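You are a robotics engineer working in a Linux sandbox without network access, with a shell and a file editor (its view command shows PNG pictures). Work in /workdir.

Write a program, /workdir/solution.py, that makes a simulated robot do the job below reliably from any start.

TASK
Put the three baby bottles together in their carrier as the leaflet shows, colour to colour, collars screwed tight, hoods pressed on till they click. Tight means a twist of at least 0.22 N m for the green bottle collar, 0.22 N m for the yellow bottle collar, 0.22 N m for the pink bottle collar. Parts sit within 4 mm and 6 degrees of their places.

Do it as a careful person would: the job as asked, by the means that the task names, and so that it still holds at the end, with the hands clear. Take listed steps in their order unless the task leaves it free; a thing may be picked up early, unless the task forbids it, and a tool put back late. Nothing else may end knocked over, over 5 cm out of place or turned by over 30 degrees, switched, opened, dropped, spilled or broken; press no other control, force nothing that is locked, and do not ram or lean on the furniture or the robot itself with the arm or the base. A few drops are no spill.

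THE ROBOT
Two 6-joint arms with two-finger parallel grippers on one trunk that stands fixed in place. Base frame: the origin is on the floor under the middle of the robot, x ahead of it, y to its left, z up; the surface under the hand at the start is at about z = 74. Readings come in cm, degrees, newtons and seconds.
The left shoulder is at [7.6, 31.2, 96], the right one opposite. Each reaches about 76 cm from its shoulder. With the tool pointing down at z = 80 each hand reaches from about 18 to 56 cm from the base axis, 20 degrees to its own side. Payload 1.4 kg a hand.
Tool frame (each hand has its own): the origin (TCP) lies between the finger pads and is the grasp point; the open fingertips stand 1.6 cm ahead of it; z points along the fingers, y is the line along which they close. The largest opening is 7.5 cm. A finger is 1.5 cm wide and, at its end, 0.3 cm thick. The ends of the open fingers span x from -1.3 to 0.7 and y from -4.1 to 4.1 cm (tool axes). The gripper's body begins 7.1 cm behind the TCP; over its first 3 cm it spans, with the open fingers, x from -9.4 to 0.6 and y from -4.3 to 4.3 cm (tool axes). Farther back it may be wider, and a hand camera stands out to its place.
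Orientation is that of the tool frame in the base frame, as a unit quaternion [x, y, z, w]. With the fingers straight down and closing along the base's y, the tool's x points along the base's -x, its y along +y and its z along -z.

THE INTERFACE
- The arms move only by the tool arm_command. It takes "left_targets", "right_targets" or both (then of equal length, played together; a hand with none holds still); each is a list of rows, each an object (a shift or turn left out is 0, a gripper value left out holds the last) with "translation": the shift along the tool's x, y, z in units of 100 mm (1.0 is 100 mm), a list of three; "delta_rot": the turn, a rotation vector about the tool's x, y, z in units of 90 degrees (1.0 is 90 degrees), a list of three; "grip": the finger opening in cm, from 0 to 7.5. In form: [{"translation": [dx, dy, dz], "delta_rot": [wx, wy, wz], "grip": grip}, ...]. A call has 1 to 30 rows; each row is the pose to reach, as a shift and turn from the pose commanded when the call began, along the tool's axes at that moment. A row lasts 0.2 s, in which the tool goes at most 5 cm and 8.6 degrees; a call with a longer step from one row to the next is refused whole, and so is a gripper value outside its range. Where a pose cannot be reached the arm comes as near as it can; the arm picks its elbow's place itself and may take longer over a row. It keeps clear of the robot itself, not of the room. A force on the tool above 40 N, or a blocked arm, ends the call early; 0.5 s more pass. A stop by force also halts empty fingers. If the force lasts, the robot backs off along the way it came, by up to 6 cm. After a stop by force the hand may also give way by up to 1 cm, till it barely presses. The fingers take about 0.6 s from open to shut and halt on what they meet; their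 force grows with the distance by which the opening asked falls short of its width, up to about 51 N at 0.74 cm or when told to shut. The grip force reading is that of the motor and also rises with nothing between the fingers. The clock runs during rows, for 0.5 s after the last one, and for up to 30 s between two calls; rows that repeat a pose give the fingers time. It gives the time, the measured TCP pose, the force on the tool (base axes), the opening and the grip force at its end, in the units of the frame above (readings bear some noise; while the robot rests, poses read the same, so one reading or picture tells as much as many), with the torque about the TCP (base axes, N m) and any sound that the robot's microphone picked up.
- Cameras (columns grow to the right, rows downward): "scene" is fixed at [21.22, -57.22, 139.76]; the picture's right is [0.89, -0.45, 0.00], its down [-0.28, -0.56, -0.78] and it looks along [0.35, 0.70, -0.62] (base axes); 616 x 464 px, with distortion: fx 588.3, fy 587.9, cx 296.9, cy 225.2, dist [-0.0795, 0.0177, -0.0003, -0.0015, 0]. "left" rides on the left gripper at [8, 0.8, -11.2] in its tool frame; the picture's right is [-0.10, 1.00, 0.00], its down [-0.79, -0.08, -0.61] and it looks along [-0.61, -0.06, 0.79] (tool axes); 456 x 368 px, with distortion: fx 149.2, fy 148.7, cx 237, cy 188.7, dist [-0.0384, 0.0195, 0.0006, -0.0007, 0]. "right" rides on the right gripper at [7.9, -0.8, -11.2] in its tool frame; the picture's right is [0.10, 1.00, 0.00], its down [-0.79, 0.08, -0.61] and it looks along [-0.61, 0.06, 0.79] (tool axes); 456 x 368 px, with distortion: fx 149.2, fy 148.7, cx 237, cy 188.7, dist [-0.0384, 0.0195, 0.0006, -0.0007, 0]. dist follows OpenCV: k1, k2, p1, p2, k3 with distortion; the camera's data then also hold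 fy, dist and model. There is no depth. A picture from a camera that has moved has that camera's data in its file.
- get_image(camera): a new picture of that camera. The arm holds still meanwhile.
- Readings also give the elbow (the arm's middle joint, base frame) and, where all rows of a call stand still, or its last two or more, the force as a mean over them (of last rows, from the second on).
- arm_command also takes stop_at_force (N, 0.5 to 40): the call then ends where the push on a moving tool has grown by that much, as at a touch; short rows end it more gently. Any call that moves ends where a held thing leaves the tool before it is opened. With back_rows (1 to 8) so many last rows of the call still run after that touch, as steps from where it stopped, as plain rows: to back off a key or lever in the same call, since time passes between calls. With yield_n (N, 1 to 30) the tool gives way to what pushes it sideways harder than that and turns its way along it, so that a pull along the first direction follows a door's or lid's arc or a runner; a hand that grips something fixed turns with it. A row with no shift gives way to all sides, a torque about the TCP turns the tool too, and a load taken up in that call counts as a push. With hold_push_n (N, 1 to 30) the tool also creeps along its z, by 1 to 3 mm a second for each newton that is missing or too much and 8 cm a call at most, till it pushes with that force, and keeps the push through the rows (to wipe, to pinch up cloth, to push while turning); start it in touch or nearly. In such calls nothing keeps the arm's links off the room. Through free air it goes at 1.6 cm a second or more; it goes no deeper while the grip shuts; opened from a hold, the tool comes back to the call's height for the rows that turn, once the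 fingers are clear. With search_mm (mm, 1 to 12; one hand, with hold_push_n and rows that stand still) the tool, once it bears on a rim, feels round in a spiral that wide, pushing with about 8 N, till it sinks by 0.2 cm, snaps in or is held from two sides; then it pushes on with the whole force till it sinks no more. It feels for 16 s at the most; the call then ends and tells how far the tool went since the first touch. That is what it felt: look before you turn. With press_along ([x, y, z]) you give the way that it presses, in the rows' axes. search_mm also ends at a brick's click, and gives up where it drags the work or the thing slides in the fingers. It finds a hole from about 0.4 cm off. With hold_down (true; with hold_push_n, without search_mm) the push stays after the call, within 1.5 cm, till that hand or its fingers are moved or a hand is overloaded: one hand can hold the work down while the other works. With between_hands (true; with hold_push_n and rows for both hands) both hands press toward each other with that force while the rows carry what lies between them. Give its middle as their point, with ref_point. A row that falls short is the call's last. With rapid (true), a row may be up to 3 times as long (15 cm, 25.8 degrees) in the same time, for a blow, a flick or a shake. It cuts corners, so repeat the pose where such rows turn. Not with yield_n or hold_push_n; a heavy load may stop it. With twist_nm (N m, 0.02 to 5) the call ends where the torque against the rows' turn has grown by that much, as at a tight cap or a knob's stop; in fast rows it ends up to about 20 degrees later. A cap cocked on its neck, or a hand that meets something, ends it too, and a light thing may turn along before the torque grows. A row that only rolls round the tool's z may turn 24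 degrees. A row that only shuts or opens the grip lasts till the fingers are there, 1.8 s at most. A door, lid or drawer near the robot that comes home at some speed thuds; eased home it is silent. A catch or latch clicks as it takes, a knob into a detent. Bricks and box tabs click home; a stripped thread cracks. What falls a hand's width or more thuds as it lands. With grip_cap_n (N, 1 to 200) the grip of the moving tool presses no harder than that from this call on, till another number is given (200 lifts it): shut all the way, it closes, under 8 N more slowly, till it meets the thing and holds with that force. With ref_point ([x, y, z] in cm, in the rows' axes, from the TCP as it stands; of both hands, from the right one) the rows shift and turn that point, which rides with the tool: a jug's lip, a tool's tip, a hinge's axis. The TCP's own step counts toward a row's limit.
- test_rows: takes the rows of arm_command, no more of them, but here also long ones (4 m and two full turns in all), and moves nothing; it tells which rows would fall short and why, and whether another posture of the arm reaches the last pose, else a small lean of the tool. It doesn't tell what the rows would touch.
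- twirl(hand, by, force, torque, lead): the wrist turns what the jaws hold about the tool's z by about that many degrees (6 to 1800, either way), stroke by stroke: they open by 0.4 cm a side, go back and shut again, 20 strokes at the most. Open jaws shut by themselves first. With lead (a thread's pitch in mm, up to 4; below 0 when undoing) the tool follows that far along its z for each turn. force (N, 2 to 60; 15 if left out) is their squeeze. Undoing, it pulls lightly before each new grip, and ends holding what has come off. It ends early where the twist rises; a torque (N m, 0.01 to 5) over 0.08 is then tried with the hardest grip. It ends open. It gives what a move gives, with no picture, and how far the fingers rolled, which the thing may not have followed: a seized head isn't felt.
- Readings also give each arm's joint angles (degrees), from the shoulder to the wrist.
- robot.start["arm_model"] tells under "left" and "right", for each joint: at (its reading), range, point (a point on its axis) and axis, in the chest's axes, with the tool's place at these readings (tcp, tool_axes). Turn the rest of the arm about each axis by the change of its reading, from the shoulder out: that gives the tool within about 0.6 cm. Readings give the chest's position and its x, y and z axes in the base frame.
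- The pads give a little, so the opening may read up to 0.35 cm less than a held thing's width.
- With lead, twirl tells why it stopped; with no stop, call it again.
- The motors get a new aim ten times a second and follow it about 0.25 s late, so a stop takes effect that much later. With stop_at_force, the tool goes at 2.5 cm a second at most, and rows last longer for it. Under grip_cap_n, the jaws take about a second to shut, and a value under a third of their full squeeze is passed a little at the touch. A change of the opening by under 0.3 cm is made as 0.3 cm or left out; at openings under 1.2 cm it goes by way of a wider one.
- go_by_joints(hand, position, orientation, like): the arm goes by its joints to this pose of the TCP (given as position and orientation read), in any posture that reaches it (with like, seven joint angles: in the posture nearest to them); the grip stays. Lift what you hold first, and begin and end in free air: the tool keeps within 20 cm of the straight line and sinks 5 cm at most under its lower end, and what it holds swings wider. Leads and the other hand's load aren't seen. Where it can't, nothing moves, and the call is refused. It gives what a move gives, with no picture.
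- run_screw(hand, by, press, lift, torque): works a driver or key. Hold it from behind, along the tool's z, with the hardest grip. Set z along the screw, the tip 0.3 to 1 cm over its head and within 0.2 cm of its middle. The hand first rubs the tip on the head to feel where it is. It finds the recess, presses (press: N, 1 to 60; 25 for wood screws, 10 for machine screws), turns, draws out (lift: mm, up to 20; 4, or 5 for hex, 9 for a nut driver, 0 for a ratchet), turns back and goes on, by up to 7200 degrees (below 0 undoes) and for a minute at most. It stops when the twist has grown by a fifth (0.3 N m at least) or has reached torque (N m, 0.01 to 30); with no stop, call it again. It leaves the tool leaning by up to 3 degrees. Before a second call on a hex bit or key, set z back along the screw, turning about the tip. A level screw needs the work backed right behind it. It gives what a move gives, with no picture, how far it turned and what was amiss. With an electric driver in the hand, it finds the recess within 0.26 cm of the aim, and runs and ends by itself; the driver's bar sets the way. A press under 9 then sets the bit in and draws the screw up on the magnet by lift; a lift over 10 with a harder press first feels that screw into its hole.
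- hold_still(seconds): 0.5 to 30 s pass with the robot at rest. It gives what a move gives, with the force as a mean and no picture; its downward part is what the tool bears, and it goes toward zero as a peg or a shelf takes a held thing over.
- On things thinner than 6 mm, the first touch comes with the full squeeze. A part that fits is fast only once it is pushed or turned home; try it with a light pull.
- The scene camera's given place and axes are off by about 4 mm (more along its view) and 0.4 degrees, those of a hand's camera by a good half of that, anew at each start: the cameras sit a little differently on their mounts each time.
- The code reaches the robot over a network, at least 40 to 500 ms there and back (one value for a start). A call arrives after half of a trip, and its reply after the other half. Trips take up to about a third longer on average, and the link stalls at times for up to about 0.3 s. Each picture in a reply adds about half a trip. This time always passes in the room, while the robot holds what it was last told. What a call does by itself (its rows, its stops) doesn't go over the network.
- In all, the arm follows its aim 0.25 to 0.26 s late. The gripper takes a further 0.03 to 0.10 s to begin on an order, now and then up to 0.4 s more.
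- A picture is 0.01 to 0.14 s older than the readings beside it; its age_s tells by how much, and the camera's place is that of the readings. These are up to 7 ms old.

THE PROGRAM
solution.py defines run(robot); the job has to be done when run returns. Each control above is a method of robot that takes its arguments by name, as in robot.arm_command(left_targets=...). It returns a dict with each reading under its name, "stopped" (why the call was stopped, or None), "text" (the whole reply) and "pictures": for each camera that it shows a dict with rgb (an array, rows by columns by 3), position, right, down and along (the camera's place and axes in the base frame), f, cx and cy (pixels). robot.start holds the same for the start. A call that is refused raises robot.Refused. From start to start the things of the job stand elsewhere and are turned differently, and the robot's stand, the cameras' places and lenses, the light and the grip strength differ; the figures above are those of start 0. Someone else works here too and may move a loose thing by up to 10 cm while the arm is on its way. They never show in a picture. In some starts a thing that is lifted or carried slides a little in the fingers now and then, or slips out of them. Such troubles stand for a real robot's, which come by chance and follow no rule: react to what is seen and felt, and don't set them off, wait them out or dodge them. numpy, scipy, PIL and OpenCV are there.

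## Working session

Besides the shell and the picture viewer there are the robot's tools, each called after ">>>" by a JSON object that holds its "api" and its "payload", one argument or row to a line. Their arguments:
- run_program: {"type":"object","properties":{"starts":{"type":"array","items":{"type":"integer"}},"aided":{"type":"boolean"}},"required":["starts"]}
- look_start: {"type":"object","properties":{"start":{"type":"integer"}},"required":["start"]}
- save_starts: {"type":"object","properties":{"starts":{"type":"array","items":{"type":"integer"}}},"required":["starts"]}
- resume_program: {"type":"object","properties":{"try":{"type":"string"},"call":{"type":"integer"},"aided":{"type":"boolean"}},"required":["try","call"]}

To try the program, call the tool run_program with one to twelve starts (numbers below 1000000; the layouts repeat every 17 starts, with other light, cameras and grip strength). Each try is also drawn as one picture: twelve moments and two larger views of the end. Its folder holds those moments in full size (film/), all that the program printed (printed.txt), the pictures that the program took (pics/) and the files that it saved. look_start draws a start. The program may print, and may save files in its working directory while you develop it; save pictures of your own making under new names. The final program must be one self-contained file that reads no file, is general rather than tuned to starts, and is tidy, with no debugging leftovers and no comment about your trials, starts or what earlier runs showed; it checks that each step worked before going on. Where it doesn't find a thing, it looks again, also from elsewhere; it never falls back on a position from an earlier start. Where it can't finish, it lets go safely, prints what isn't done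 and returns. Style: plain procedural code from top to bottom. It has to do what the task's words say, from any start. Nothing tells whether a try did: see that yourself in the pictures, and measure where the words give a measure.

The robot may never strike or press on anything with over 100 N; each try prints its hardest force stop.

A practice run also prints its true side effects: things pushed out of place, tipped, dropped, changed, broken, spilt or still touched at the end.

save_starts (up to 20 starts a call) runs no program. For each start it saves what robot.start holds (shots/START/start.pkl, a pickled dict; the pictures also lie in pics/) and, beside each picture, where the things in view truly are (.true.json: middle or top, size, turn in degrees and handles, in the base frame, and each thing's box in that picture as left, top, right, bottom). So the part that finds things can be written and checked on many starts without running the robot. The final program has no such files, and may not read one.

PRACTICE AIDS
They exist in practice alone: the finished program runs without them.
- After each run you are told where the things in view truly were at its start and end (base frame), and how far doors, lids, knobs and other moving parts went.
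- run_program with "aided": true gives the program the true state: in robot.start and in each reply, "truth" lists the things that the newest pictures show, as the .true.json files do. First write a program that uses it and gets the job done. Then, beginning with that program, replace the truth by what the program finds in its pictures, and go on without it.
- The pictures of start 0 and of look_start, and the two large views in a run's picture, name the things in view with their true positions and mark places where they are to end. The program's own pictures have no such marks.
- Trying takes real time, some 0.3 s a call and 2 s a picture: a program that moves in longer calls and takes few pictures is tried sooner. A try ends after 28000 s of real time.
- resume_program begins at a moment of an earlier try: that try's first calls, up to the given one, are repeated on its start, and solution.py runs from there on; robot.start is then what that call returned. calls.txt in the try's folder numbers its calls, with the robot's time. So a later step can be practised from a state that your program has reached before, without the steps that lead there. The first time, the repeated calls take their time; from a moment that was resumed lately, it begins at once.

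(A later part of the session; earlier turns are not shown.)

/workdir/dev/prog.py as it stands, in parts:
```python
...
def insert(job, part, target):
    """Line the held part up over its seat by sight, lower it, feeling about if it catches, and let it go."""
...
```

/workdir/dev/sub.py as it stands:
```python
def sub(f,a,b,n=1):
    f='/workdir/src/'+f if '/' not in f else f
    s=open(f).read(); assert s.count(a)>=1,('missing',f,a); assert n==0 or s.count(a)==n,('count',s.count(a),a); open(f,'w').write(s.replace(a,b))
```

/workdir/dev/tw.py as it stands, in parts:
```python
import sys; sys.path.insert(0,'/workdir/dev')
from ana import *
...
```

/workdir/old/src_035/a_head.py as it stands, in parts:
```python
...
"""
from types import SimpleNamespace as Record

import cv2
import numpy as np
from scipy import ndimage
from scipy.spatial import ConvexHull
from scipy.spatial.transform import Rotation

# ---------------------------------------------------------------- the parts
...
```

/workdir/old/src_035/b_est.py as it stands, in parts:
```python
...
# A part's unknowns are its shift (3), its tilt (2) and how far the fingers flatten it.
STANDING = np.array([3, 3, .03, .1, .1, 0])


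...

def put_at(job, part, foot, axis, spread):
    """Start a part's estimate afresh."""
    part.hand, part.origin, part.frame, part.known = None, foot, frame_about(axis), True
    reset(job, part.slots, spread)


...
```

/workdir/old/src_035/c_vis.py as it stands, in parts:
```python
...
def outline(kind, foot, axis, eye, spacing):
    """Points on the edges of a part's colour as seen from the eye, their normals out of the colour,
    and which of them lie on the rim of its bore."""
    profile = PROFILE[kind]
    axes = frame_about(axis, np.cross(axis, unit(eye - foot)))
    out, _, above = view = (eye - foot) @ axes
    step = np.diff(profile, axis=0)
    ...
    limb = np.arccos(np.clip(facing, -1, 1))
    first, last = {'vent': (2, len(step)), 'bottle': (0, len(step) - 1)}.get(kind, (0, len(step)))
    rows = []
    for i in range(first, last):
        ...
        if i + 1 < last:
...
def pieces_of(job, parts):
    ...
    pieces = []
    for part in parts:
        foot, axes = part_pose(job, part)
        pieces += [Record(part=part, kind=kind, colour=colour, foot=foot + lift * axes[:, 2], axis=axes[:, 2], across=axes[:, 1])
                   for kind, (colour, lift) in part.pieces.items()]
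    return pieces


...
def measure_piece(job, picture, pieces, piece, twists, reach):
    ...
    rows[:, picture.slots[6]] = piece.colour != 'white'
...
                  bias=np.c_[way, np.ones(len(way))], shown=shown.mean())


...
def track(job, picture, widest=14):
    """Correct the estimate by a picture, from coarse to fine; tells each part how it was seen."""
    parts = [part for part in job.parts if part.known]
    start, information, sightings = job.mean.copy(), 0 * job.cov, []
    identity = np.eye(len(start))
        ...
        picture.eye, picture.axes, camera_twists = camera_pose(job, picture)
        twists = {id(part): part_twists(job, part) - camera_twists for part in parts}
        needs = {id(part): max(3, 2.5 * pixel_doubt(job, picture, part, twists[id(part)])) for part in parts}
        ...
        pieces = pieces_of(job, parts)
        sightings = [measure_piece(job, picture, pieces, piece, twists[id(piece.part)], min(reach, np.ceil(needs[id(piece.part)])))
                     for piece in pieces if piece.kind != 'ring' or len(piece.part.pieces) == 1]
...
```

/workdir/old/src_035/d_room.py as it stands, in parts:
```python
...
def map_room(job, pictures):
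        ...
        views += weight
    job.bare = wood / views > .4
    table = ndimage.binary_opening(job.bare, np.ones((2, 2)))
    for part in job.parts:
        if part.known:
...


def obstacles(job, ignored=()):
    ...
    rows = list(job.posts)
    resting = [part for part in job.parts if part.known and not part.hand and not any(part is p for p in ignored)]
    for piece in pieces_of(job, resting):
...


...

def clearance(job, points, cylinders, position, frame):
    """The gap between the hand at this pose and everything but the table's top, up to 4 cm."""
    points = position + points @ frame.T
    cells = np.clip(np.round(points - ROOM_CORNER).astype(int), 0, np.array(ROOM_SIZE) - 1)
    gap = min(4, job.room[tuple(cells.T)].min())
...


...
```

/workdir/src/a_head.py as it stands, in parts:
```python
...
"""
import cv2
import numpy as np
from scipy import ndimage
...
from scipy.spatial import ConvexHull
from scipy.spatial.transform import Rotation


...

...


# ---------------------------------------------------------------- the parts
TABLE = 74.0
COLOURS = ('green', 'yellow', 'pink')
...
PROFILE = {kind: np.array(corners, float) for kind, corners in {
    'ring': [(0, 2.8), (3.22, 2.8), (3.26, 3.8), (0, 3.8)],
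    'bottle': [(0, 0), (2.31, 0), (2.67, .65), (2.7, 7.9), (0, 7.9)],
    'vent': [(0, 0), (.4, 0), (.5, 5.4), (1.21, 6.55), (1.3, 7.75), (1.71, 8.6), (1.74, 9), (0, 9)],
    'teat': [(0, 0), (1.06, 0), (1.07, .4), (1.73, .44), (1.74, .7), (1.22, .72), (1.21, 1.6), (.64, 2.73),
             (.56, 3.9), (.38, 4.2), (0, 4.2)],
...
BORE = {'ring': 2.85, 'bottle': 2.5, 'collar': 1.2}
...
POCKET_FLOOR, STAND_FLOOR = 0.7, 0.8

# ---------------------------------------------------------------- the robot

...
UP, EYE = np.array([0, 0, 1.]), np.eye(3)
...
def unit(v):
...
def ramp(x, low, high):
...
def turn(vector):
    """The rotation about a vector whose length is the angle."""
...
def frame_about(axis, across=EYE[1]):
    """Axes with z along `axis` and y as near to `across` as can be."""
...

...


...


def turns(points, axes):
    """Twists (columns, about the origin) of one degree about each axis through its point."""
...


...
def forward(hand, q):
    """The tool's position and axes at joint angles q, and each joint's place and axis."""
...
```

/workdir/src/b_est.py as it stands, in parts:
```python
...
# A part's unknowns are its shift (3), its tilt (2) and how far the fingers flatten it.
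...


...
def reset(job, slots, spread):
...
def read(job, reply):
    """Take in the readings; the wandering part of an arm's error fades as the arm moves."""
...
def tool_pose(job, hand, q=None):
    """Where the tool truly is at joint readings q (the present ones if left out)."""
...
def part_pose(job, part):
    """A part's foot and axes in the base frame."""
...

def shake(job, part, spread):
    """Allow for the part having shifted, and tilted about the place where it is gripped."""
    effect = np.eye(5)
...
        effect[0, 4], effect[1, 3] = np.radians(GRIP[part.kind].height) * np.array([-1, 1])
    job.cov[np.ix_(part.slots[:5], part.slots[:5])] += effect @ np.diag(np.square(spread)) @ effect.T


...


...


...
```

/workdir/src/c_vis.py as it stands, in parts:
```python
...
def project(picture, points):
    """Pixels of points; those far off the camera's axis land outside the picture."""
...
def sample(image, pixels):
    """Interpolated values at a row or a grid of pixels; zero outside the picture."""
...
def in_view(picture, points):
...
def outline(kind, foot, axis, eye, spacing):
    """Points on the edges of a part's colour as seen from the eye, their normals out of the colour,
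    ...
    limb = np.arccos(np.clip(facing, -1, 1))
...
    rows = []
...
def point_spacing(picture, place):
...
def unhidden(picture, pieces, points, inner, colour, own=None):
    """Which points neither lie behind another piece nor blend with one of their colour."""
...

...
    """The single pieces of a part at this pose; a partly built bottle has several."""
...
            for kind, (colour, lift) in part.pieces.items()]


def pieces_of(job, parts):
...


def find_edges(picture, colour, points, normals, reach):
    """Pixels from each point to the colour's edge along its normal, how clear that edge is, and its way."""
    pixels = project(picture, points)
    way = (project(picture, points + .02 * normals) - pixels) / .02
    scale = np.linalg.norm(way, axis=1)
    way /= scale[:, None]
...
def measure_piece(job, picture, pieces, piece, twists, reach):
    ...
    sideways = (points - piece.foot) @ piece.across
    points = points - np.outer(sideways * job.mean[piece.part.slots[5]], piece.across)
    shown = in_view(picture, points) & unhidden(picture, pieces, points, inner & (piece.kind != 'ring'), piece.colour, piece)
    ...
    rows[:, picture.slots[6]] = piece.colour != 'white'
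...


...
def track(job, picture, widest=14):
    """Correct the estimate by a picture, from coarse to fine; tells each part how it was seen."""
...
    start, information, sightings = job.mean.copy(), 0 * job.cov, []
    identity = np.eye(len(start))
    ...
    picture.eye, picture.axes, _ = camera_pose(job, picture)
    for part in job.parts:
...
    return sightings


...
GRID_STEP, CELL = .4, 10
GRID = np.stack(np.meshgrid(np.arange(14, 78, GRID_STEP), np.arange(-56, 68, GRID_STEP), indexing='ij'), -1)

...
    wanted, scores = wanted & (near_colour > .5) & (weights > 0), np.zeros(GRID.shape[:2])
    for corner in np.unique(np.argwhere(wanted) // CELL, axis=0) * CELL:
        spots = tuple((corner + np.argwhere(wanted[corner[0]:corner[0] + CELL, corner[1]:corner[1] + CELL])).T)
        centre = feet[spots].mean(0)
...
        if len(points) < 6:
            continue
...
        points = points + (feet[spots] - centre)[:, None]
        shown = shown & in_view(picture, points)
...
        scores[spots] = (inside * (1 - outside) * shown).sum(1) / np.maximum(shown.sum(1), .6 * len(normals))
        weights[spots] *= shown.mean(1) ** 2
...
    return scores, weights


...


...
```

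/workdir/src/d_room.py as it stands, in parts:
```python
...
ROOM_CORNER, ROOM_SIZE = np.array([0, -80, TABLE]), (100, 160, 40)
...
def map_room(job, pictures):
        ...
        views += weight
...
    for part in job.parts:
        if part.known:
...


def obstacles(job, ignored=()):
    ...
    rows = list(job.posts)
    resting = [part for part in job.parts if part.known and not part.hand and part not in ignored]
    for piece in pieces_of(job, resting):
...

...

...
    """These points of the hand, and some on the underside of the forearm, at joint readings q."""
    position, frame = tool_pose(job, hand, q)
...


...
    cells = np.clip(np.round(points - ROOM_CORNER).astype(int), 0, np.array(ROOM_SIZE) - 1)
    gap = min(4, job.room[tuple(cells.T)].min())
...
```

```bash
cd /workdir; mkdir -p old; cp -r src old/src_035; python - <<'E'
import sys; sys.path.insert(0,'/workdir/dev')
from sub import sub
# ---- head
sub('a_head.py',"""from types import SimpleNamespace as Record

import cv2
import numpy as np
from scipy import ndimage
from scipy.spatial import ConvexHull
from scipy.spatial.transform import Rotation
""","""import cv2
import numpy as np
from scipy import ndimage
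from scipy.optimize import linear_sum_assignment
from scipy.spatial import ConvexHull
from scipy.spatial.transform import Rotation


class Record:
    \"\"\"A plain bundle of named values.\"\"\"

    def __init__(self, **fields):
        vars(self).update(fields)

""")
sub('a_head.py',"""POCKET_FLOOR, STAND_FLOOR = 0.7, 0.8
SCREW_PUSH, TIGHT_TWIST = 16, 0.3
""","""# The height of its foot and the slope of its axis when a part lies on its side.
LYING = {'bottle': (2.7, 0), 'vent': (.4, 9), 'teat': (1.87, -20), 'collar': (2.34, 0), 'hood': (2.25, 0)}
POCKET_FLOOR, STAND_FLOOR = 0.7, 0.8
""")
sub('a_head.py',"""def turns(points, axes):""","""def lying_axes(kind, yaw):
    \"\"\"The axes of a part that lies with its top toward `yaw`; y is level.\"\"\"
    return turn([0, 0, yaw]) @ turn([0, 90 - LYING[kind][1], 0])


def is_upright(axes):
    return axes[2, 2] > .7


def turns(points, axes):""")
# ---- estimate
sub('b_est.py',"""STANDING = np.array([3, 3, .03, .1, .1, 0])
""","""# These are the ways, and the spreads, by which they may change.
STANDING = np.array([.7, .7, 0, 0, 0])
ON_ITS_SIDE = np.array([0, .7, .7, 8, 0])
SEATED = np.array([.4, .4, .6, 12, 12])
SLIDING = np.array([.2, .06, .7, 1.2, 8])
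UNEVEN = np.array([.03, .03, .03, .1, .1, 0])
""")
sub('b_est.py',"""def put_at(job, part, foot, axis, spread):
    \"\"\"Start a part's estimate afresh.\"\"\"
    part.hand, part.origin, part.frame, part.known = None, foot, frame_about(axis), True
    reset(job, part.slots, spread)
""","""def shake(job, part, spread):
    \"\"\"Allow for the part having shifted, and tilted about the place where it is gripped.\"\"\"
    effect = np.eye(5)
    if part.hand:
        effect[0, 4], effect[1, 3] = np.radians(GRIP[part.kind].height) * np.array([-1, 1])
    job.cov[np.ix_(part.slots[:5], part.slots[:5])] += effect @ np.diag(np.square(spread)) @ effect.T


def shake_carrier(job, spread):
    \"\"\"Allow for the carrier having shifted and turned with all that is in it.\"\"\"
    targets = [target for target in job.targets.values() if target.known]
    feet, effect = np.array([part_pose(job, target)[0] for target in targets]), np.zeros((len(job.mean), 3))
    for target, foot in zip(targets, feet):
        moves = np.column_stack([EYE[0], EYE[1], np.cross(UP, foot - feet.mean(0)) / 10])
        effect[target.slots[:3]] = target.frame.T @ moves * spread
        shake(job, target, STANDING * min(spread, .1))
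    job.cov += effect @ effect.T


def put_at(job, part, foot, axes, doubt=1):
    \"\"\"Start the estimate of a part that rests on the table afresh.\"\"\"
    part.hand, part.over, part.origin, part.frame, part.known = None, None, foot, axes, True
    part.play = STANDING if is_upright(axes) else ON_ITS_SIDE
    reset(job, part.slots, UNEVEN)
    shake(job, part, doubt * part.play)
""")
# ---- vision
sub('c_vis.py',"""def pieces_of(job, parts):
    \"\"\"The single pieces of these parts, of which a partly built bottle has several.\"\"\"
    pieces = []
    for part in parts:
        foot, axes = part_pose(job, part)
        pieces += [Record(part=part, kind=kind, colour=colour, foot=foot + lift * axes[:, 2], axis=axes[:, 2], across=axes[:, 1])
                   for kind, (colour, lift) in part.pieces.items()]
    return pieces
""","""def pieces_at(part, foot, axes):
    \"\"\"The single pieces of a part at this pose; a partly built bottle has several.\"\"\"
    return [Record(part=part, kind=kind, colour=colour, foot=foot + lift * axes[:, 2], axis=axes[:, 2], across=axes[:, 1])
            for kind, (colour, lift) in part.pieces.items()]


def pieces_of(job, parts):
    return [piece for part in parts for piece in pieces_at(part, *part_pose(job, part))]
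""")
sub('c_vis.py',"first, last = {'vent': (2, len(step)), 'bottle': (0, len(step) - 1)}.get(kind, (0, len(step)))",
"first, last = 2 * (kind == 'vent' and axis[2] > .7), len(step) - (kind == 'bottle')")
sub('c_vis.py',"""    return Record(piece=piece, points=points, normals=normals, scale=scale, inner=inner[shown], rows=rows, offset=offset - rows[:, picture.slots[6]] * job.mean[picture.slots[6]], clarity=clarity,
                  bias=np.c_[way, np.ones(len(way))], shown=shown.mean())
""","""    offset -= rows[:, picture.slots[6]] * job.mean[picture.slots[6]]
    return Record(piece=piece, points=points, normals=normals, scale=scale, inner=inner[shown],  #DEV
                  rows=rows, offset=offset, clarity=clarity, bias=np.c_[way, np.ones(len(way))])
""")
sub('c_vis.py',"""    parts = [part for part in job.parts if part.known]
    start, information""","""    parts = [part for part in job.parts if part.known and not part.doubted]
    start, information""")
sub('c_vis.py',"id(part)","part",0)
sub('c_vis.py',"id(piece.part)","piece.part",0)
sub('c_vis.py',"""    for part in parts:
        mine = [s for s in sightings if s.piece.part is part]
        part.shown = max([s.shown for s in mine], default=0)
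        part.fit = np.concatenate([s.clarity * (abs(s.offset - s.rows @ change) < 1) for s in mine] or [[0]]).mean()
    return sightings
""","""    for part in job.parts:
        mine = [s for s in sightings if s.piece.part is part and s.piece.colour == part.colour]
        matches = np.concatenate([[]] + [s.clarity * (abs(s.offset - s.rows @ change) < 1.1) for s in mine])
        part.shown, part.fit = len(matches), matches.sum() / max(len(matches), 1)
    return sightings
""")
s=open('src/c_vis.py').read()
s=s[:s.index('def template_scores')]+'''def template_scores(picture, pieces, part, height, axes, wanted):
    """How well a part would match the picture with its middle over each wanted spot, and that view's weight."""
    axis, colour, half = axes[:, 2], picture.maps[part.colour], PROFILE[part.kind][1:-1, 1].mean()
    middles = np.dstack([GRID, np.full(GRID.shape[:2], height + half * axis[2])])
    feet, rays = middles - half * axis, middles - picture.eye
    weights = ramp(picture.focal[0] / np.linalg.norm(rays, axis=-1), 1.2, 5) * in_view(picture, middles)
    if part.kind == 'bottle':  # seen from its top, it shows hardly any colour
        weights *= ramp(unit(rays) @ axis, -.97, -.8)
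    near_colour = sample(cv2.dilate(colour, np.ones((31, 31) if part.kind == 'ring' else (9, 9))), project(picture, middles))
    wanted, scores = wanted & (near_colour > .5) & (weights > 0), np.zeros(GRID.shape[:2])
    for corner in np.unique(np.argwhere(wanted) // CELL, axis=0) * CELL:
        spots = tuple((corner + np.argwhere(wanted[corner[0]:corner[0] + CELL, corner[1]:corner[1] + CELL])).T)
        centre = feet[spots].mean(0)
        spacing, own, edges = 1.5 * point_spacing(picture, centre), pieces_at(part, centre, axes), []
        for piece in own:
            if piece.colour == part.colour:
                points, normals, inner = outline(piece.kind, piece.foot, axis, picture.eye, spacing)
                edges.append([values[unhidden(picture, own, points, inner, part.colour, piece)] for values in (points, normals, inner)])
        points, normals, inner = map(np.concatenate, zip(*edges))
        if len(points) < 6:
            continue
        shown = unhidden(picture, pieces, points, inner, part.colour)
        points = points + (feet[spots] - centre)[:, None]
        shown = shown & in_view(picture, points)
        inside, outside = (sample(colour, project(picture, points + sense * max(.3, .5 * spacing) * normals)) for sense in (-1, 1))
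        scores[spots] = (inside * (1 - outside) * shown).sum(1) / np.maximum(shown.sum(1), .6 * len(normals))
        weights[spots] *= shown.mean(1) ** 2
        if part.kind == 'hood':  # unlike a collar, it has no hole
            scores[spots] *= .5 + .5 * sample(colour, project(picture, feet[spots][:, None] + np.outer([2, 2.6, 3.3], axis))).min(1)
        if list(part.pieces) == ['bottle']:  # unlike a hood, it has a bare neck
            scores[spots] *= 1 - .5 * sample(colour, project(picture, feet[spots][:, None] + np.outer([10.5, 11.2], axis))).min(1)
    return scores, weights


def attitudes(job, part):
    """The heights of its foot and the axes with which a part is sought."""
    fallen = part.may_lie and part not in job.targets.values()
    return [(part.rest, EYE)] + [(TABLE + LYING[part.kind][0], lying_axes(part.kind, yaw)) for yaw in range(0, 360 * fallen, 15)]


def part_scores(job, part, pictures, pieces, free):
    """How well a part matches all pictures in each of its attitudes at each free spot."""
    scores = []
    for height, axes in attitudes(job, part):
        views = [template_scores(picture, pieces, part, height, axes, free) for picture in pictures]
        scores.append(sum(score * weight for score, weight in views) / np.maximum(sum(weight for _, weight in views), .4))
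    return np.array(scores, np.float32)


def find(job, parts, pictures, threshold, near=None):
    """Search the table for these parts; those of one colour share its best spots out. Returns the poses found."""
    def within(place, distance):
        return np.linalg.norm(GRID - place[:2], axis=-1) < distance

    others = [part for part in job.parts if part.known and not part.doubted and part not in parts]
    pieces, found = pieces_of(job, others), {}
    free = job.room[(*(GRID - ROOM_CORNER[:2]).astype(int).transpose(2, 0, 1), 2)] > 0
    if near is not None:
        free &= within(near, 14)
    for part in others:
        if not part.hand:
            free &= ~within(part_pose(job, part)[0], 3)
    for colour in COLOURS + ('blue', 'white'):
        group = [part for part in parts if part.colour == colour]
        alike = {(part.kind, part.may_lie): part for part in group}
        alike = {key: part_scores(job, part, pictures, pieces, free) for key, part in alike.items()}
        scores, zones = [alike[part.kind, part.may_lie] for part in group], []
        left = np.max([0 * free] + [score.max(0) for score in scores], 0)
        while left.max() > threshold and len(zones) < 8:
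            zones.append(within(GRID[np.unravel_index(left.argmax(), left.shape)], 3.5) & (left > 0))
            left[zones[-1]] = 0
        table = np.reshape([[score[:, zone].max() for zone in zones] for score in scores], (len(group), len(zones)))
        for i, j in zip(*linear_sum_assignment(table * (table > threshold), maximize=True)):
            group[i].score = table[i, j]  #DEV
            if table[i, j] > threshold:
                attitude, *spot = np.unravel_index((scores[i] * zones[j]).argmax(), scores[i].shape)
                (height, axes), middle = attitudes(job, group[i])[attitude], GRID[tuple(spot)]
                found[group[i]] = np.r_[middle - PROFILE[group[i].kind][1:-1, 1].mean() * axes[:2, 2], height], axes
                free &= ~within(middle, 3.5)
    return found


'''
open('src/c_vis.py','w').write(s)
# ---- room
sub('d_room.py',"and not any(part is p for p in ignored)]","and part not in ignored]")
sub('d_room.py',"""    job.bare = wood / views > .4
    table = ndimage.binary_opening(job.bare, np.ones((2, 2)))
""","""    table = ndimage.binary_opening(wood / views > .4, np.ones((2, 2)))
""")
sub('d_room.py',"""def clearance(job, points, cylinders, position, frame):
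    \"\"\"The gap between the hand at this pose and everything but the table's top, up to 4 cm.\"\"\"
    points = position + points @ frame.T
""","""def arm_points(job, hand, q, points):
    \"\"\"These points of the hand, and some on the underside of the forearm, at joint readings q.\"\"\"
    position, frame = tool_pose(job, hand, q)
    elbow, knuckle, wrist = forward(hand, q)[2][2:5]
    line = np.vstack([np.linspace(elbow, knuckle, 9)[3:], (knuckle + wrist) / 2])
    underside = line[:, None] + [(0, 0, -4), (3, 0, -2.5), (-3, 0, -2.5), (0, 3, -2.5), (0, -3, -2.5)]
    return np.vstack([position + points @ frame.T, *underside])


def clearance(job, points, cylinders):
    \"\"\"The gap between these points and everything but the table's top, up to 4 cm.\"\"\"
""")
E
grep -n "def clearance" -A16 src/d_room.py
```

```text
66:def clearance(job, points, cylinders):
67-    """The gap between these points and everything but the table's top, up to 4 cm."""
68-    cells = np.clip(np.round(points - ROOM_CORNER).astype(int), 0, np.array(ROOM_SIZE) - 1)
69-    gap = min(4, job.room[tuple(cells.T)].min())
70-    low, high = points.min(0), points.max(0)
71-    margin = cylinders[:, 2:3] + 4
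72-    near = cylinders[(cylinders[:, 3] > low[2] - 4) & ((cylinders[:, :2] > low[:2] - margin) & (cylinders[:, :2] < high[:2] + margin)).all(1)]
73-    if len(near):
74-        x, y, z = points[points[:, 2] < near[:, 3].max() + 4].T[:, :, None]
75-        gap = np.maximum(np.hypot(x - near[:, 0], y - near[:, 1]) - near[:, 2], z - near[:, 3]).min(initial=gap)
76-    return gap if low[2] > TABLE else min(gap, low[2] - TABLE)
77-
78-
79-def joint_slack(q):
80-    return min((q - JOINT_RANGE[:, 0]).min(), (JOINT_RANGE[:, 1] - q).min())
81-
82-
```

```bash
cd /workdir; wc -l src/*.py; cat mk.sh; cat src/a_head.py src/b_est.py
```

```text
  167 src/a_head.py
  175 src/b_est.py
  362 src/c_vis.py
   93 src/d_room.py
  155 src/e_move.py
   82 src/f_look.py
  161 src/g_plan.py
  351 src/h_task.py
 1546 total
cd /workdir; cat src/*.py > dev/prog.py
"""Put three baby bottles together in their carrier.

Every picture corrects one joint estimate of the parts' poses and of the arms' and cameras'
errors. Each part is then fetched, lined up over its seat by sight, set down and checked.
Lengths are in cm, forces in N, torques in N m and angles in degrees.
"""
import cv2
import numpy as np
from scipy import ndimage
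from scipy.optimize import linear_sum_assignment
from scipy.spatial import ConvexHull
from scipy.spatial.transform import Rotation


class Record:
    """A plain bundle of named values."""

    def __init__(self, **fields):
        vars(self).update(fields)


# ---------------------------------------------------------------- the parts

TABLE = 74.0
COLOURS = ('green', 'yellow', 'pink')
STEPS = ('bottle', 'vent', 'teat', 'collar', 'hood')

# The coloured body of each part as (radius, height) corners, from foot to top.
PROFILE = {kind: np.array(corners, float) for kind, corners in {
    'ring': [(0, 2.8), (3.22, 2.8), (3.26, 3.8), (0, 3.8)],
    'bottle': [(0, 0), (2.31, 0), (2.67, .65), (2.7, 7.9), (0, 7.9)],
    'vent': [(0, 0), (.4, 0), (.5, 5.4), (1.21, 6.55), (1.3, 7.75), (1.71, 8.6), (1.74, 9), (0, 9)],
    'teat': [(0, 0), (1.06, 0), (1.07, .4), (1.73, .44), (1.74, .7), (1.22, .72), (1.21, 1.6), (.64, 2.73),
             (.56, 3.9), (.38, 4.2), (0, 4.2)],
    'collar': [(0, 0), (2.34, 0), (2.33, 1.88), (2.08, 1.95), (2.05, 2.38), (1.8, 2.64), (0, 2.64)],
    'hood': [(0, 0), (2.25, 0), (2.24, 1.9), (2.08, 3.35), (1.72, 3.95), (0, 3.95)],
}.items()}
# The whole body, where it is more than the coloured one.
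SOLID = {**PROFILE, 'ring': np.array([(0, 0), (3.26, 0), (3.26, 3.8), (0, 3.8)]),
         'bottle': np.array([(0, 0), (2.7, 0), (2.7, 8), (1.8, 9.5), (1.8, 11.2), (0, 11.2)])}
BORE = {'ring': 2.85, 'bottle': 2.5, 'collar': 1.2}
# The height of its foot and the slope of its axis when a part lies on its side.
LYING = {'bottle': (2.7, 0), 'vent': (.4, 9), 'teat': (1.87, -20), 'collar': (2.34, 0), 'hood': (2.25, 0)}
POCKET_FLOOR, STAND_FLOOR = 0.7, 0.8

# ---------------------------------------------------------------- the robot

SIDE = {'left': 1.0, 'right': -1.0}
JOINT_RANGE = np.array([(-148, 173), (-88, 118), (28, 175), (-88, 88), (2, 178), (-118, 118)], float)
UPPER_ARM, FOREARM, ELBOW_BEND, WRIST_LINK = 26.4, 25.222, 13.76, 7.4
WRIST_TO_TCP = np.array([4.4, 0, 16.63])
COMPLIANCE = np.array([.14, .24, .14, 3, 3, 5.2])       # degrees per N m
PAD = np.array([-.2, 0, .8])                            # where the pads take hold, in the tool frame
OPEN = 7.5
UP, EYE = np.array([0, 0, 1.]), np.eye(3)


# ---------------------------------------------------------------- geometry

def unit(v):
    return v / np.maximum(np.linalg.norm(v, axis=-1, keepdims=True), 1e-9)


def ramp(x, low, high):
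    return np.clip((x - low) / (high - low), 0, 1)


def angle_between(a, b):
    return np.degrees(np.arccos(np.clip(a @ b, -1, 1)))


def turn(vector):
    """The rotation about a vector whose length is the angle."""
    return cv2.Rodrigues(np.radians(np.asarray(vector, float)))[0]


def frame_about(axis, across=EYE[1]):
    """Axes with z along `axis` and y as near to `across` as can be."""
    y = unit(across - (across @ axis) * axis + 1e-6 * np.roll(across, 1))
    return np.column_stack([np.cross(y, axis), y, axis])


def lying_axes(kind, yaw):
    """The axes of a part that lies with its top toward `yaw`; y is level."""
    return turn([0, 0, yaw]) @ turn([0, 90 - LYING[kind][1], 0])


def is_upright(axes):
    return axes[2, 2] > .7


def turns(points, axes):
    """Twists (columns, about the origin) of one degree about each axis through its point."""
    return np.radians(np.vstack([np.cross(points, axes).T, np.transpose(axes)]))


def motions(point, frame):
    """Twists of the shifts along a frame's axes and of the turns about them."""
    return np.hstack([np.vstack([frame, 0 * frame]), turns(point, frame.T)])


def displaced(point, frame, twist):
    return point + twist[:3] + np.cross(twist[3:], point), turn(np.degrees(twist[3:])) @ frame


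def forward(hand, q):
    """The tool's position and axes at joint angles q, and each joint's place and axis."""
    side = SIDE[hand]
    swing = turn([0, 0, -side * q[0]])
    hinge = swing[:, 1]
    pitch = np.radians([q[1], q[1] + q[2] - ELBOW_BEND, q[1] + q[2] + q[3]])
    links = np.outer(np.sin(pitch), swing[:, 0]) + np.outer(np.cos(pitch), UP)
    root = np.array([6, 30 * side, 96.])
    shoulder = root + 2 * swing[:, 0]
    elbow, knuckle, wrist = shoulder + np.cumsum(links * [[UPPER_ARM], [FOREARM], [WRIST_LINK]], 0)
    pitched = swing @ turn([0, q[1] + q[2] + q[3], 0])
    frame = pitched @ turn([side * (90 - q[4]), 0, 0]) @ turn([0, 0, -side * q[5]])
    places = np.array([root, shoulder, elbow, knuckle, wrist, wrist])
    axes = np.array([-side * UP, hinge, hinge, hinge, -side * pitched[:, 0], -side * frame[:, 2]])
    return wrist + frame @ WRIST_TO_TCP, frame, places, axes


def inverse(hand, position, frame):
    """Joint angles for a tool pose; the elbow comes out straight where it is too far."""
    side = SIDE[hand]
    wrist = position - frame @ WRIST_TO_TCP - [6, 30 * side, 96]
    swing = np.degrees(np.arctan2(wrist[1], wrist[0]))
    rest = turn([0, 0, -swing]) @ frame
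    pitch = np.arctan2(rest[0, 2], rest[2, 2]) % (2 * np.pi)
    bank = np.degrees(np.arcsin(np.clip(-rest[1, 2], -1, 1)))
    rest = turn([-bank, 0, 0]) @ turn([0, -np.degrees(pitch), 0]) @ rest
    roll = np.degrees(np.arctan2(rest[1, 0], rest[0, 0]))
    out = np.hypot(wrist[0], wrist[1]) - 2 - WRIST_LINK * np.sin(pitch)
    up = wrist[2] - WRIST_LINK * np.cos(pitch)
    bend = np.arccos(np.clip((out ** 2 + up ** 2 - UPPER_ARM ** 2 - FOREARM ** 2) / (2 * UPPER_ARM * FOREARM), -1, 1))
    lift = np.degrees(np.arctan2(out, up) - np.arctan2(FOREARM * np.sin(bend), UPPER_ARM + FOREARM * np.cos(bend)))
    elbow = np.degrees(bend) + ELBOW_BEND
    return np.array([-side * swing, lift, elbow, np.degrees(pitch) - lift - elbow, 90 - side * bank, -side * roll])


def tool_frame(yaw, lean):
    """The tool pointing down, its fingertips leaning by `lean` toward the direction `yaw`."""
    return turn([0, 0, yaw]) @ turn([0, 180 - lean, 0])


def hand_blocks(opening):
    """The hand as blocks between two rectangles (x0, x1, y0, y1, z) in the tool frame."""
    blocks = []
    for side in (-1, 1):
        cuts = [(back, .5, side * opening / 2, side * (opening / 2 + thick), z)
                for back, thick, z in ((-.8, .3, 1.6), (-3.5, 1.3, -2), (-9.5, 2.4, -5.5), (-9.5, 2.4, -7))]
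        blocks += zip(cuts, cuts[1:])
    for box, low, high in (((-9.5, .6, -4.3, 4.3), -7, -12), ((-11.9, -1.7, -3.5, 3.5), -12, -25),
                           ((6.6, 10.4, -2.6, 2.6), -9.6, -13.4)):
        blocks.append(((*box, low), (*box, high)))
    return np.array(blocks, float)


def block_points(block, spacing):
    """Points over the surface of a block."""
    sizes = abs(block[:, 1] - block[:, 0]).max(), abs(block[:, 3] - block[:, 2]).max(), np.ptp(block, axis=0).max()
    grid = np.stack(np.meshgrid(*[np.linspace(0, 1, 2 + int(size / spacing)) for size in sizes]), -1).reshape(-1, 3)
    u, v, t = grid[(grid % 1 == 0).any(1)].T
    x0, x1, y0, y1, z = (block[0] + np.outer(t, block[1] - block[0])).T
    return np.column_stack([x0 + u * (x1 - x0), y0 + v * (y1 - y0), z])


# ---------------------------------------------------------------- the estimate

# Spreads of an arm's errors: joint offsets, sag, tool offset, root offset and a wandering rest.
WANDER = np.array([.15, .15, .15, .35, .35, .35])
ARM_SPREAD = np.r_[.4, 1.2, 1.2, 1.5, 1.2, 1.5, .7, 1.2, .5, 2, [.25] * 3, .6, .6, 1.2, [.2] * 3, [.2] * 3, WANDER]
# Spreads of a camera's place, its axes and the shift of edges in its pictures (pixels).
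HAND_CAMERA_SPREAD = np.r_[[.16] * 3, [.25] * 3, .25]
SCENE_CAMERA_SPREAD = np.r_[.4, .4, .7, [.4] * 3, .25]
# A part's unknowns are its shift (3), its tilt (2) and how far the fingers flatten it.
# These are the ways, and the spreads, by which they may change.
STANDING = np.array([.7, .7, 0, 0, 0])
ON_ITS_SIDE = np.array([0, .7, .7, 8, 0])
SEATED = np.array([.4, .4, .6, 12, 12])
SLIDING = np.array([.2, .06, .7, 1.2, 8])
UNEVEN = np.array([.03, .03, .03, .1, .1, 0])


def add_unknowns(job, spread):
    """Extend the estimate; returns the indices of the new unknowns."""
    first = len(job.mean)
    job.mean = np.r_[job.mean, np.zeros(len(spread))]
    job.cov = np.pad(job.cov, (0, len(spread)))
    slots = np.arange(first, len(job.mean))
    loosen(job, slots, spread)
    return slots


def loosen(job, slots, spread):
    job.cov[slots, slots] += np.square(spread)


def reset(job, slots, spread):
    job.mean[slots] = job.cov[slots] = job.cov[:, slots] = 0
    loosen(job, slots, spread)


def pin(job, rows, misses, spread):
    """Take in that rows @ (a change of the estimate) should come to `misses`."""
    gain = job.cov @ rows.T @ np.linalg.inv(rows @ job.cov @ rows.T + np.diag(np.square(spread)))
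    job.mean += gain @ misses
    job.cov -= gain @ rows @ job.cov


def read(job, reply):
    """Take in the readings; the wandering part of an arm's error fades as the arm moves."""
    for hand, arm in job.arms.items():
        q = inverse(hand, np.array(reply[hand + '_position']), Rotation.from_quat(reply[hand + '_orientation']).as_matrix())
        moved, arm.q = q - arm.q, q
        arm.opening = reply[hand + '_opening']
        arm.force, arm.torque = np.array(reply[hand + '_wrist_force']), np.array(reply[hand + '_torque'])
        keep, slots = np.exp(-np.abs(moved).max() / 40), arm.slots[-6:]
        job.mean[slots] *= keep
        job.cov[slots] *= keep
        job.cov[:, slots] *= keep
        loosen(job, slots, WANDER * np.sqrt(1 - keep ** 2))


def arm_errors(hand, q):
    """The tool's pose as read at q, and the twist that each of the arm's errors adds."""
    position, frame, places, axes = forward(hand, q)
    joints = turns(places, axes)
    weight = np.cross(position - frame @ [3.5, 0, 11] - places, -UP)
    weight[1:3] += 1.2 * np.cross(places[3] - places[1:3], -UP)
    weight[1] += 1.2 * np.cross(places[2] - places[1], -UP)
    sag = joints[:, 1:5] * (weight * axes).sum(1)[1:5] / [50, 50, 5, 5]
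    return position, frame, np.hstack([joints, sag, motions(position, frame), motions(places[0], EYE), motions(position, EYE)])


def tool_pose(job, hand, q=None):
    """Where the tool truly is at joint readings q (the present ones if left out)."""
    arm = job.arms[hand]
    position, frame, errors = arm_errors(hand, arm.q if q is None else q)
    return displaced(position, frame, errors @ job.mean[arm.slots])


def tool_twists(job, hand):
    """How the tool moves with each unknown; nothing moves for no hand."""
    twists = np.zeros((6, len(job.mean)))
    if hand:
        twists[:, job.arms[hand].slots] = arm_errors(hand, job.arms[hand].q)[2]
    return twists


def joints_for(job, hand, position, frame):
    """The joint readings at which the tool truly has this pose."""
    q = inverse(hand, position, frame)
    for _ in range(2):
        read_position, read_frame, errors = arm_errors(hand, q)
        true_position, true_frame = displaced(read_position, read_frame, errors @ job.mean[job.arms[hand].slots])
        q = inverse(hand, position - true_position + read_position, read_frame @ true_frame.T @ frame)
    return q


def carrier_pose(job, hand):
    """The frame that a part's pose is kept in: the tool's if a hand holds it, else the base's."""
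    return tool_pose(job, hand) if hand else (np.zeros(3), EYE)


def own_pose(job, part):
    """A part's foot and axes in the frame that it is kept in."""
    change = job.mean[part.slots]
    return part.origin + part.frame @ change[:3], turn(part.frame[:, :2] @ change[3:5]) @ part.frame


def part_pose(job, part):
    """A part's foot and axes in the base frame."""
    position, frame = carrier_pose(job, part.hand)
    foot, axes = own_pose(job, part)
    return position + frame @ foot, frame @ axes


def part_twists(job, part):
    twists = tool_twists(job, part.hand)
    twists[:, part.slots[:5]] = motions(*part_pose(job, part))[:, :5]
    return twists


def restate(job, part, hand, foot, axis, twists):
    """Give a part this pose, which moves with the unknowns by these twists. From now on it is
    kept in this hand's frame, or with no hand in the base frame."""
    position, frame = carrier_pose(job, hand)
    axes = frame_about(axis, frame[:, 1])
    change = np.eye(len(job.mean))
    change[part.slots[:5]] = np.linalg.solve(motions(foot, axes), twists - tool_twists(job, hand))[:5]
    change[part.slots[5]] = 0
    job.cov = change @ job.cov @ change.T
    job.mean[part.slots] = 0
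    part.hand, part.origin, part.frame = hand, frame.T @ (foot - position), frame.T @ axes


def hand_over(job, part, hand):
    foot, axes = part_pose(job, part)
    restate(job, part, hand, foot, axes[:, 2], part_twists(job, part))


def shake(job, part, spread):
    """Allow for the part having shifted, and tilted about the place where it is gripped."""
    effect = np.eye(5)
    if part.hand:
        effect[0, 4], effect[1, 3] = np.radians(GRIP[part.kind].height) * np.array([-1, 1])
    job.cov[np.ix_(part.slots[:5], part.slots[:5])] += effect @ np.diag(np.square(spread)) @ effect.T


def shake_carrier(job, spread):
    """Allow for the carrier having shifted and turned with all that is in it."""
    targets = [target for target in job.targets.values() if target.known]
    feet, effect = np.array([part_pose(job, target)[0] for target in targets]), np.zeros((len(job.mean), 3))
    for target, foot in zip(targets, feet):
        moves = np.column_stack([EYE[0], EYE[1], np.cross(UP, foot - feet.mean(0)) / 10])
        effect[target.slots[:3]] = target.frame.T @ moves * spread
        shake(job, target, STANDING * min(spread, .1))
    job.cov += effect @ effect.T


def put_at(job, part, foot, axes, doubt=1):
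    """Start the estimate of a part that rests on the table afresh."""
    part.hand, part.over, part.origin, part.frame, part.known = None, None, foot, axes, True
    part.play = STANDING if is_upright(axes) else ON_ITS_SIDE
    reset(job, part.slots, UNEVEN)
    shake(job, part, doubt * part.play)


def camera_pose(job, picture):
    """Where the camera of a picture just taken truly is, and how it moves with each unknown."""
    eye, axes = picture.given
    twists = tool_twists(job, picture.hand)
    if picture.hand:
        read_position, read_frame = forward(picture.hand, job.arms[picture.hand].q)[:2]
        position, frame = tool_pose(job, picture.hand)
        eye, axes = position + frame @ read_frame.T @ (eye - read_position), frame @ read_frame.T @ axes
    mount = motions(eye, axes)
    twists[:, picture.slots[:6]] = mount
    return (*displaced(eye, axes, mount @ job.mean[picture.slots[:6]]), twists)
```

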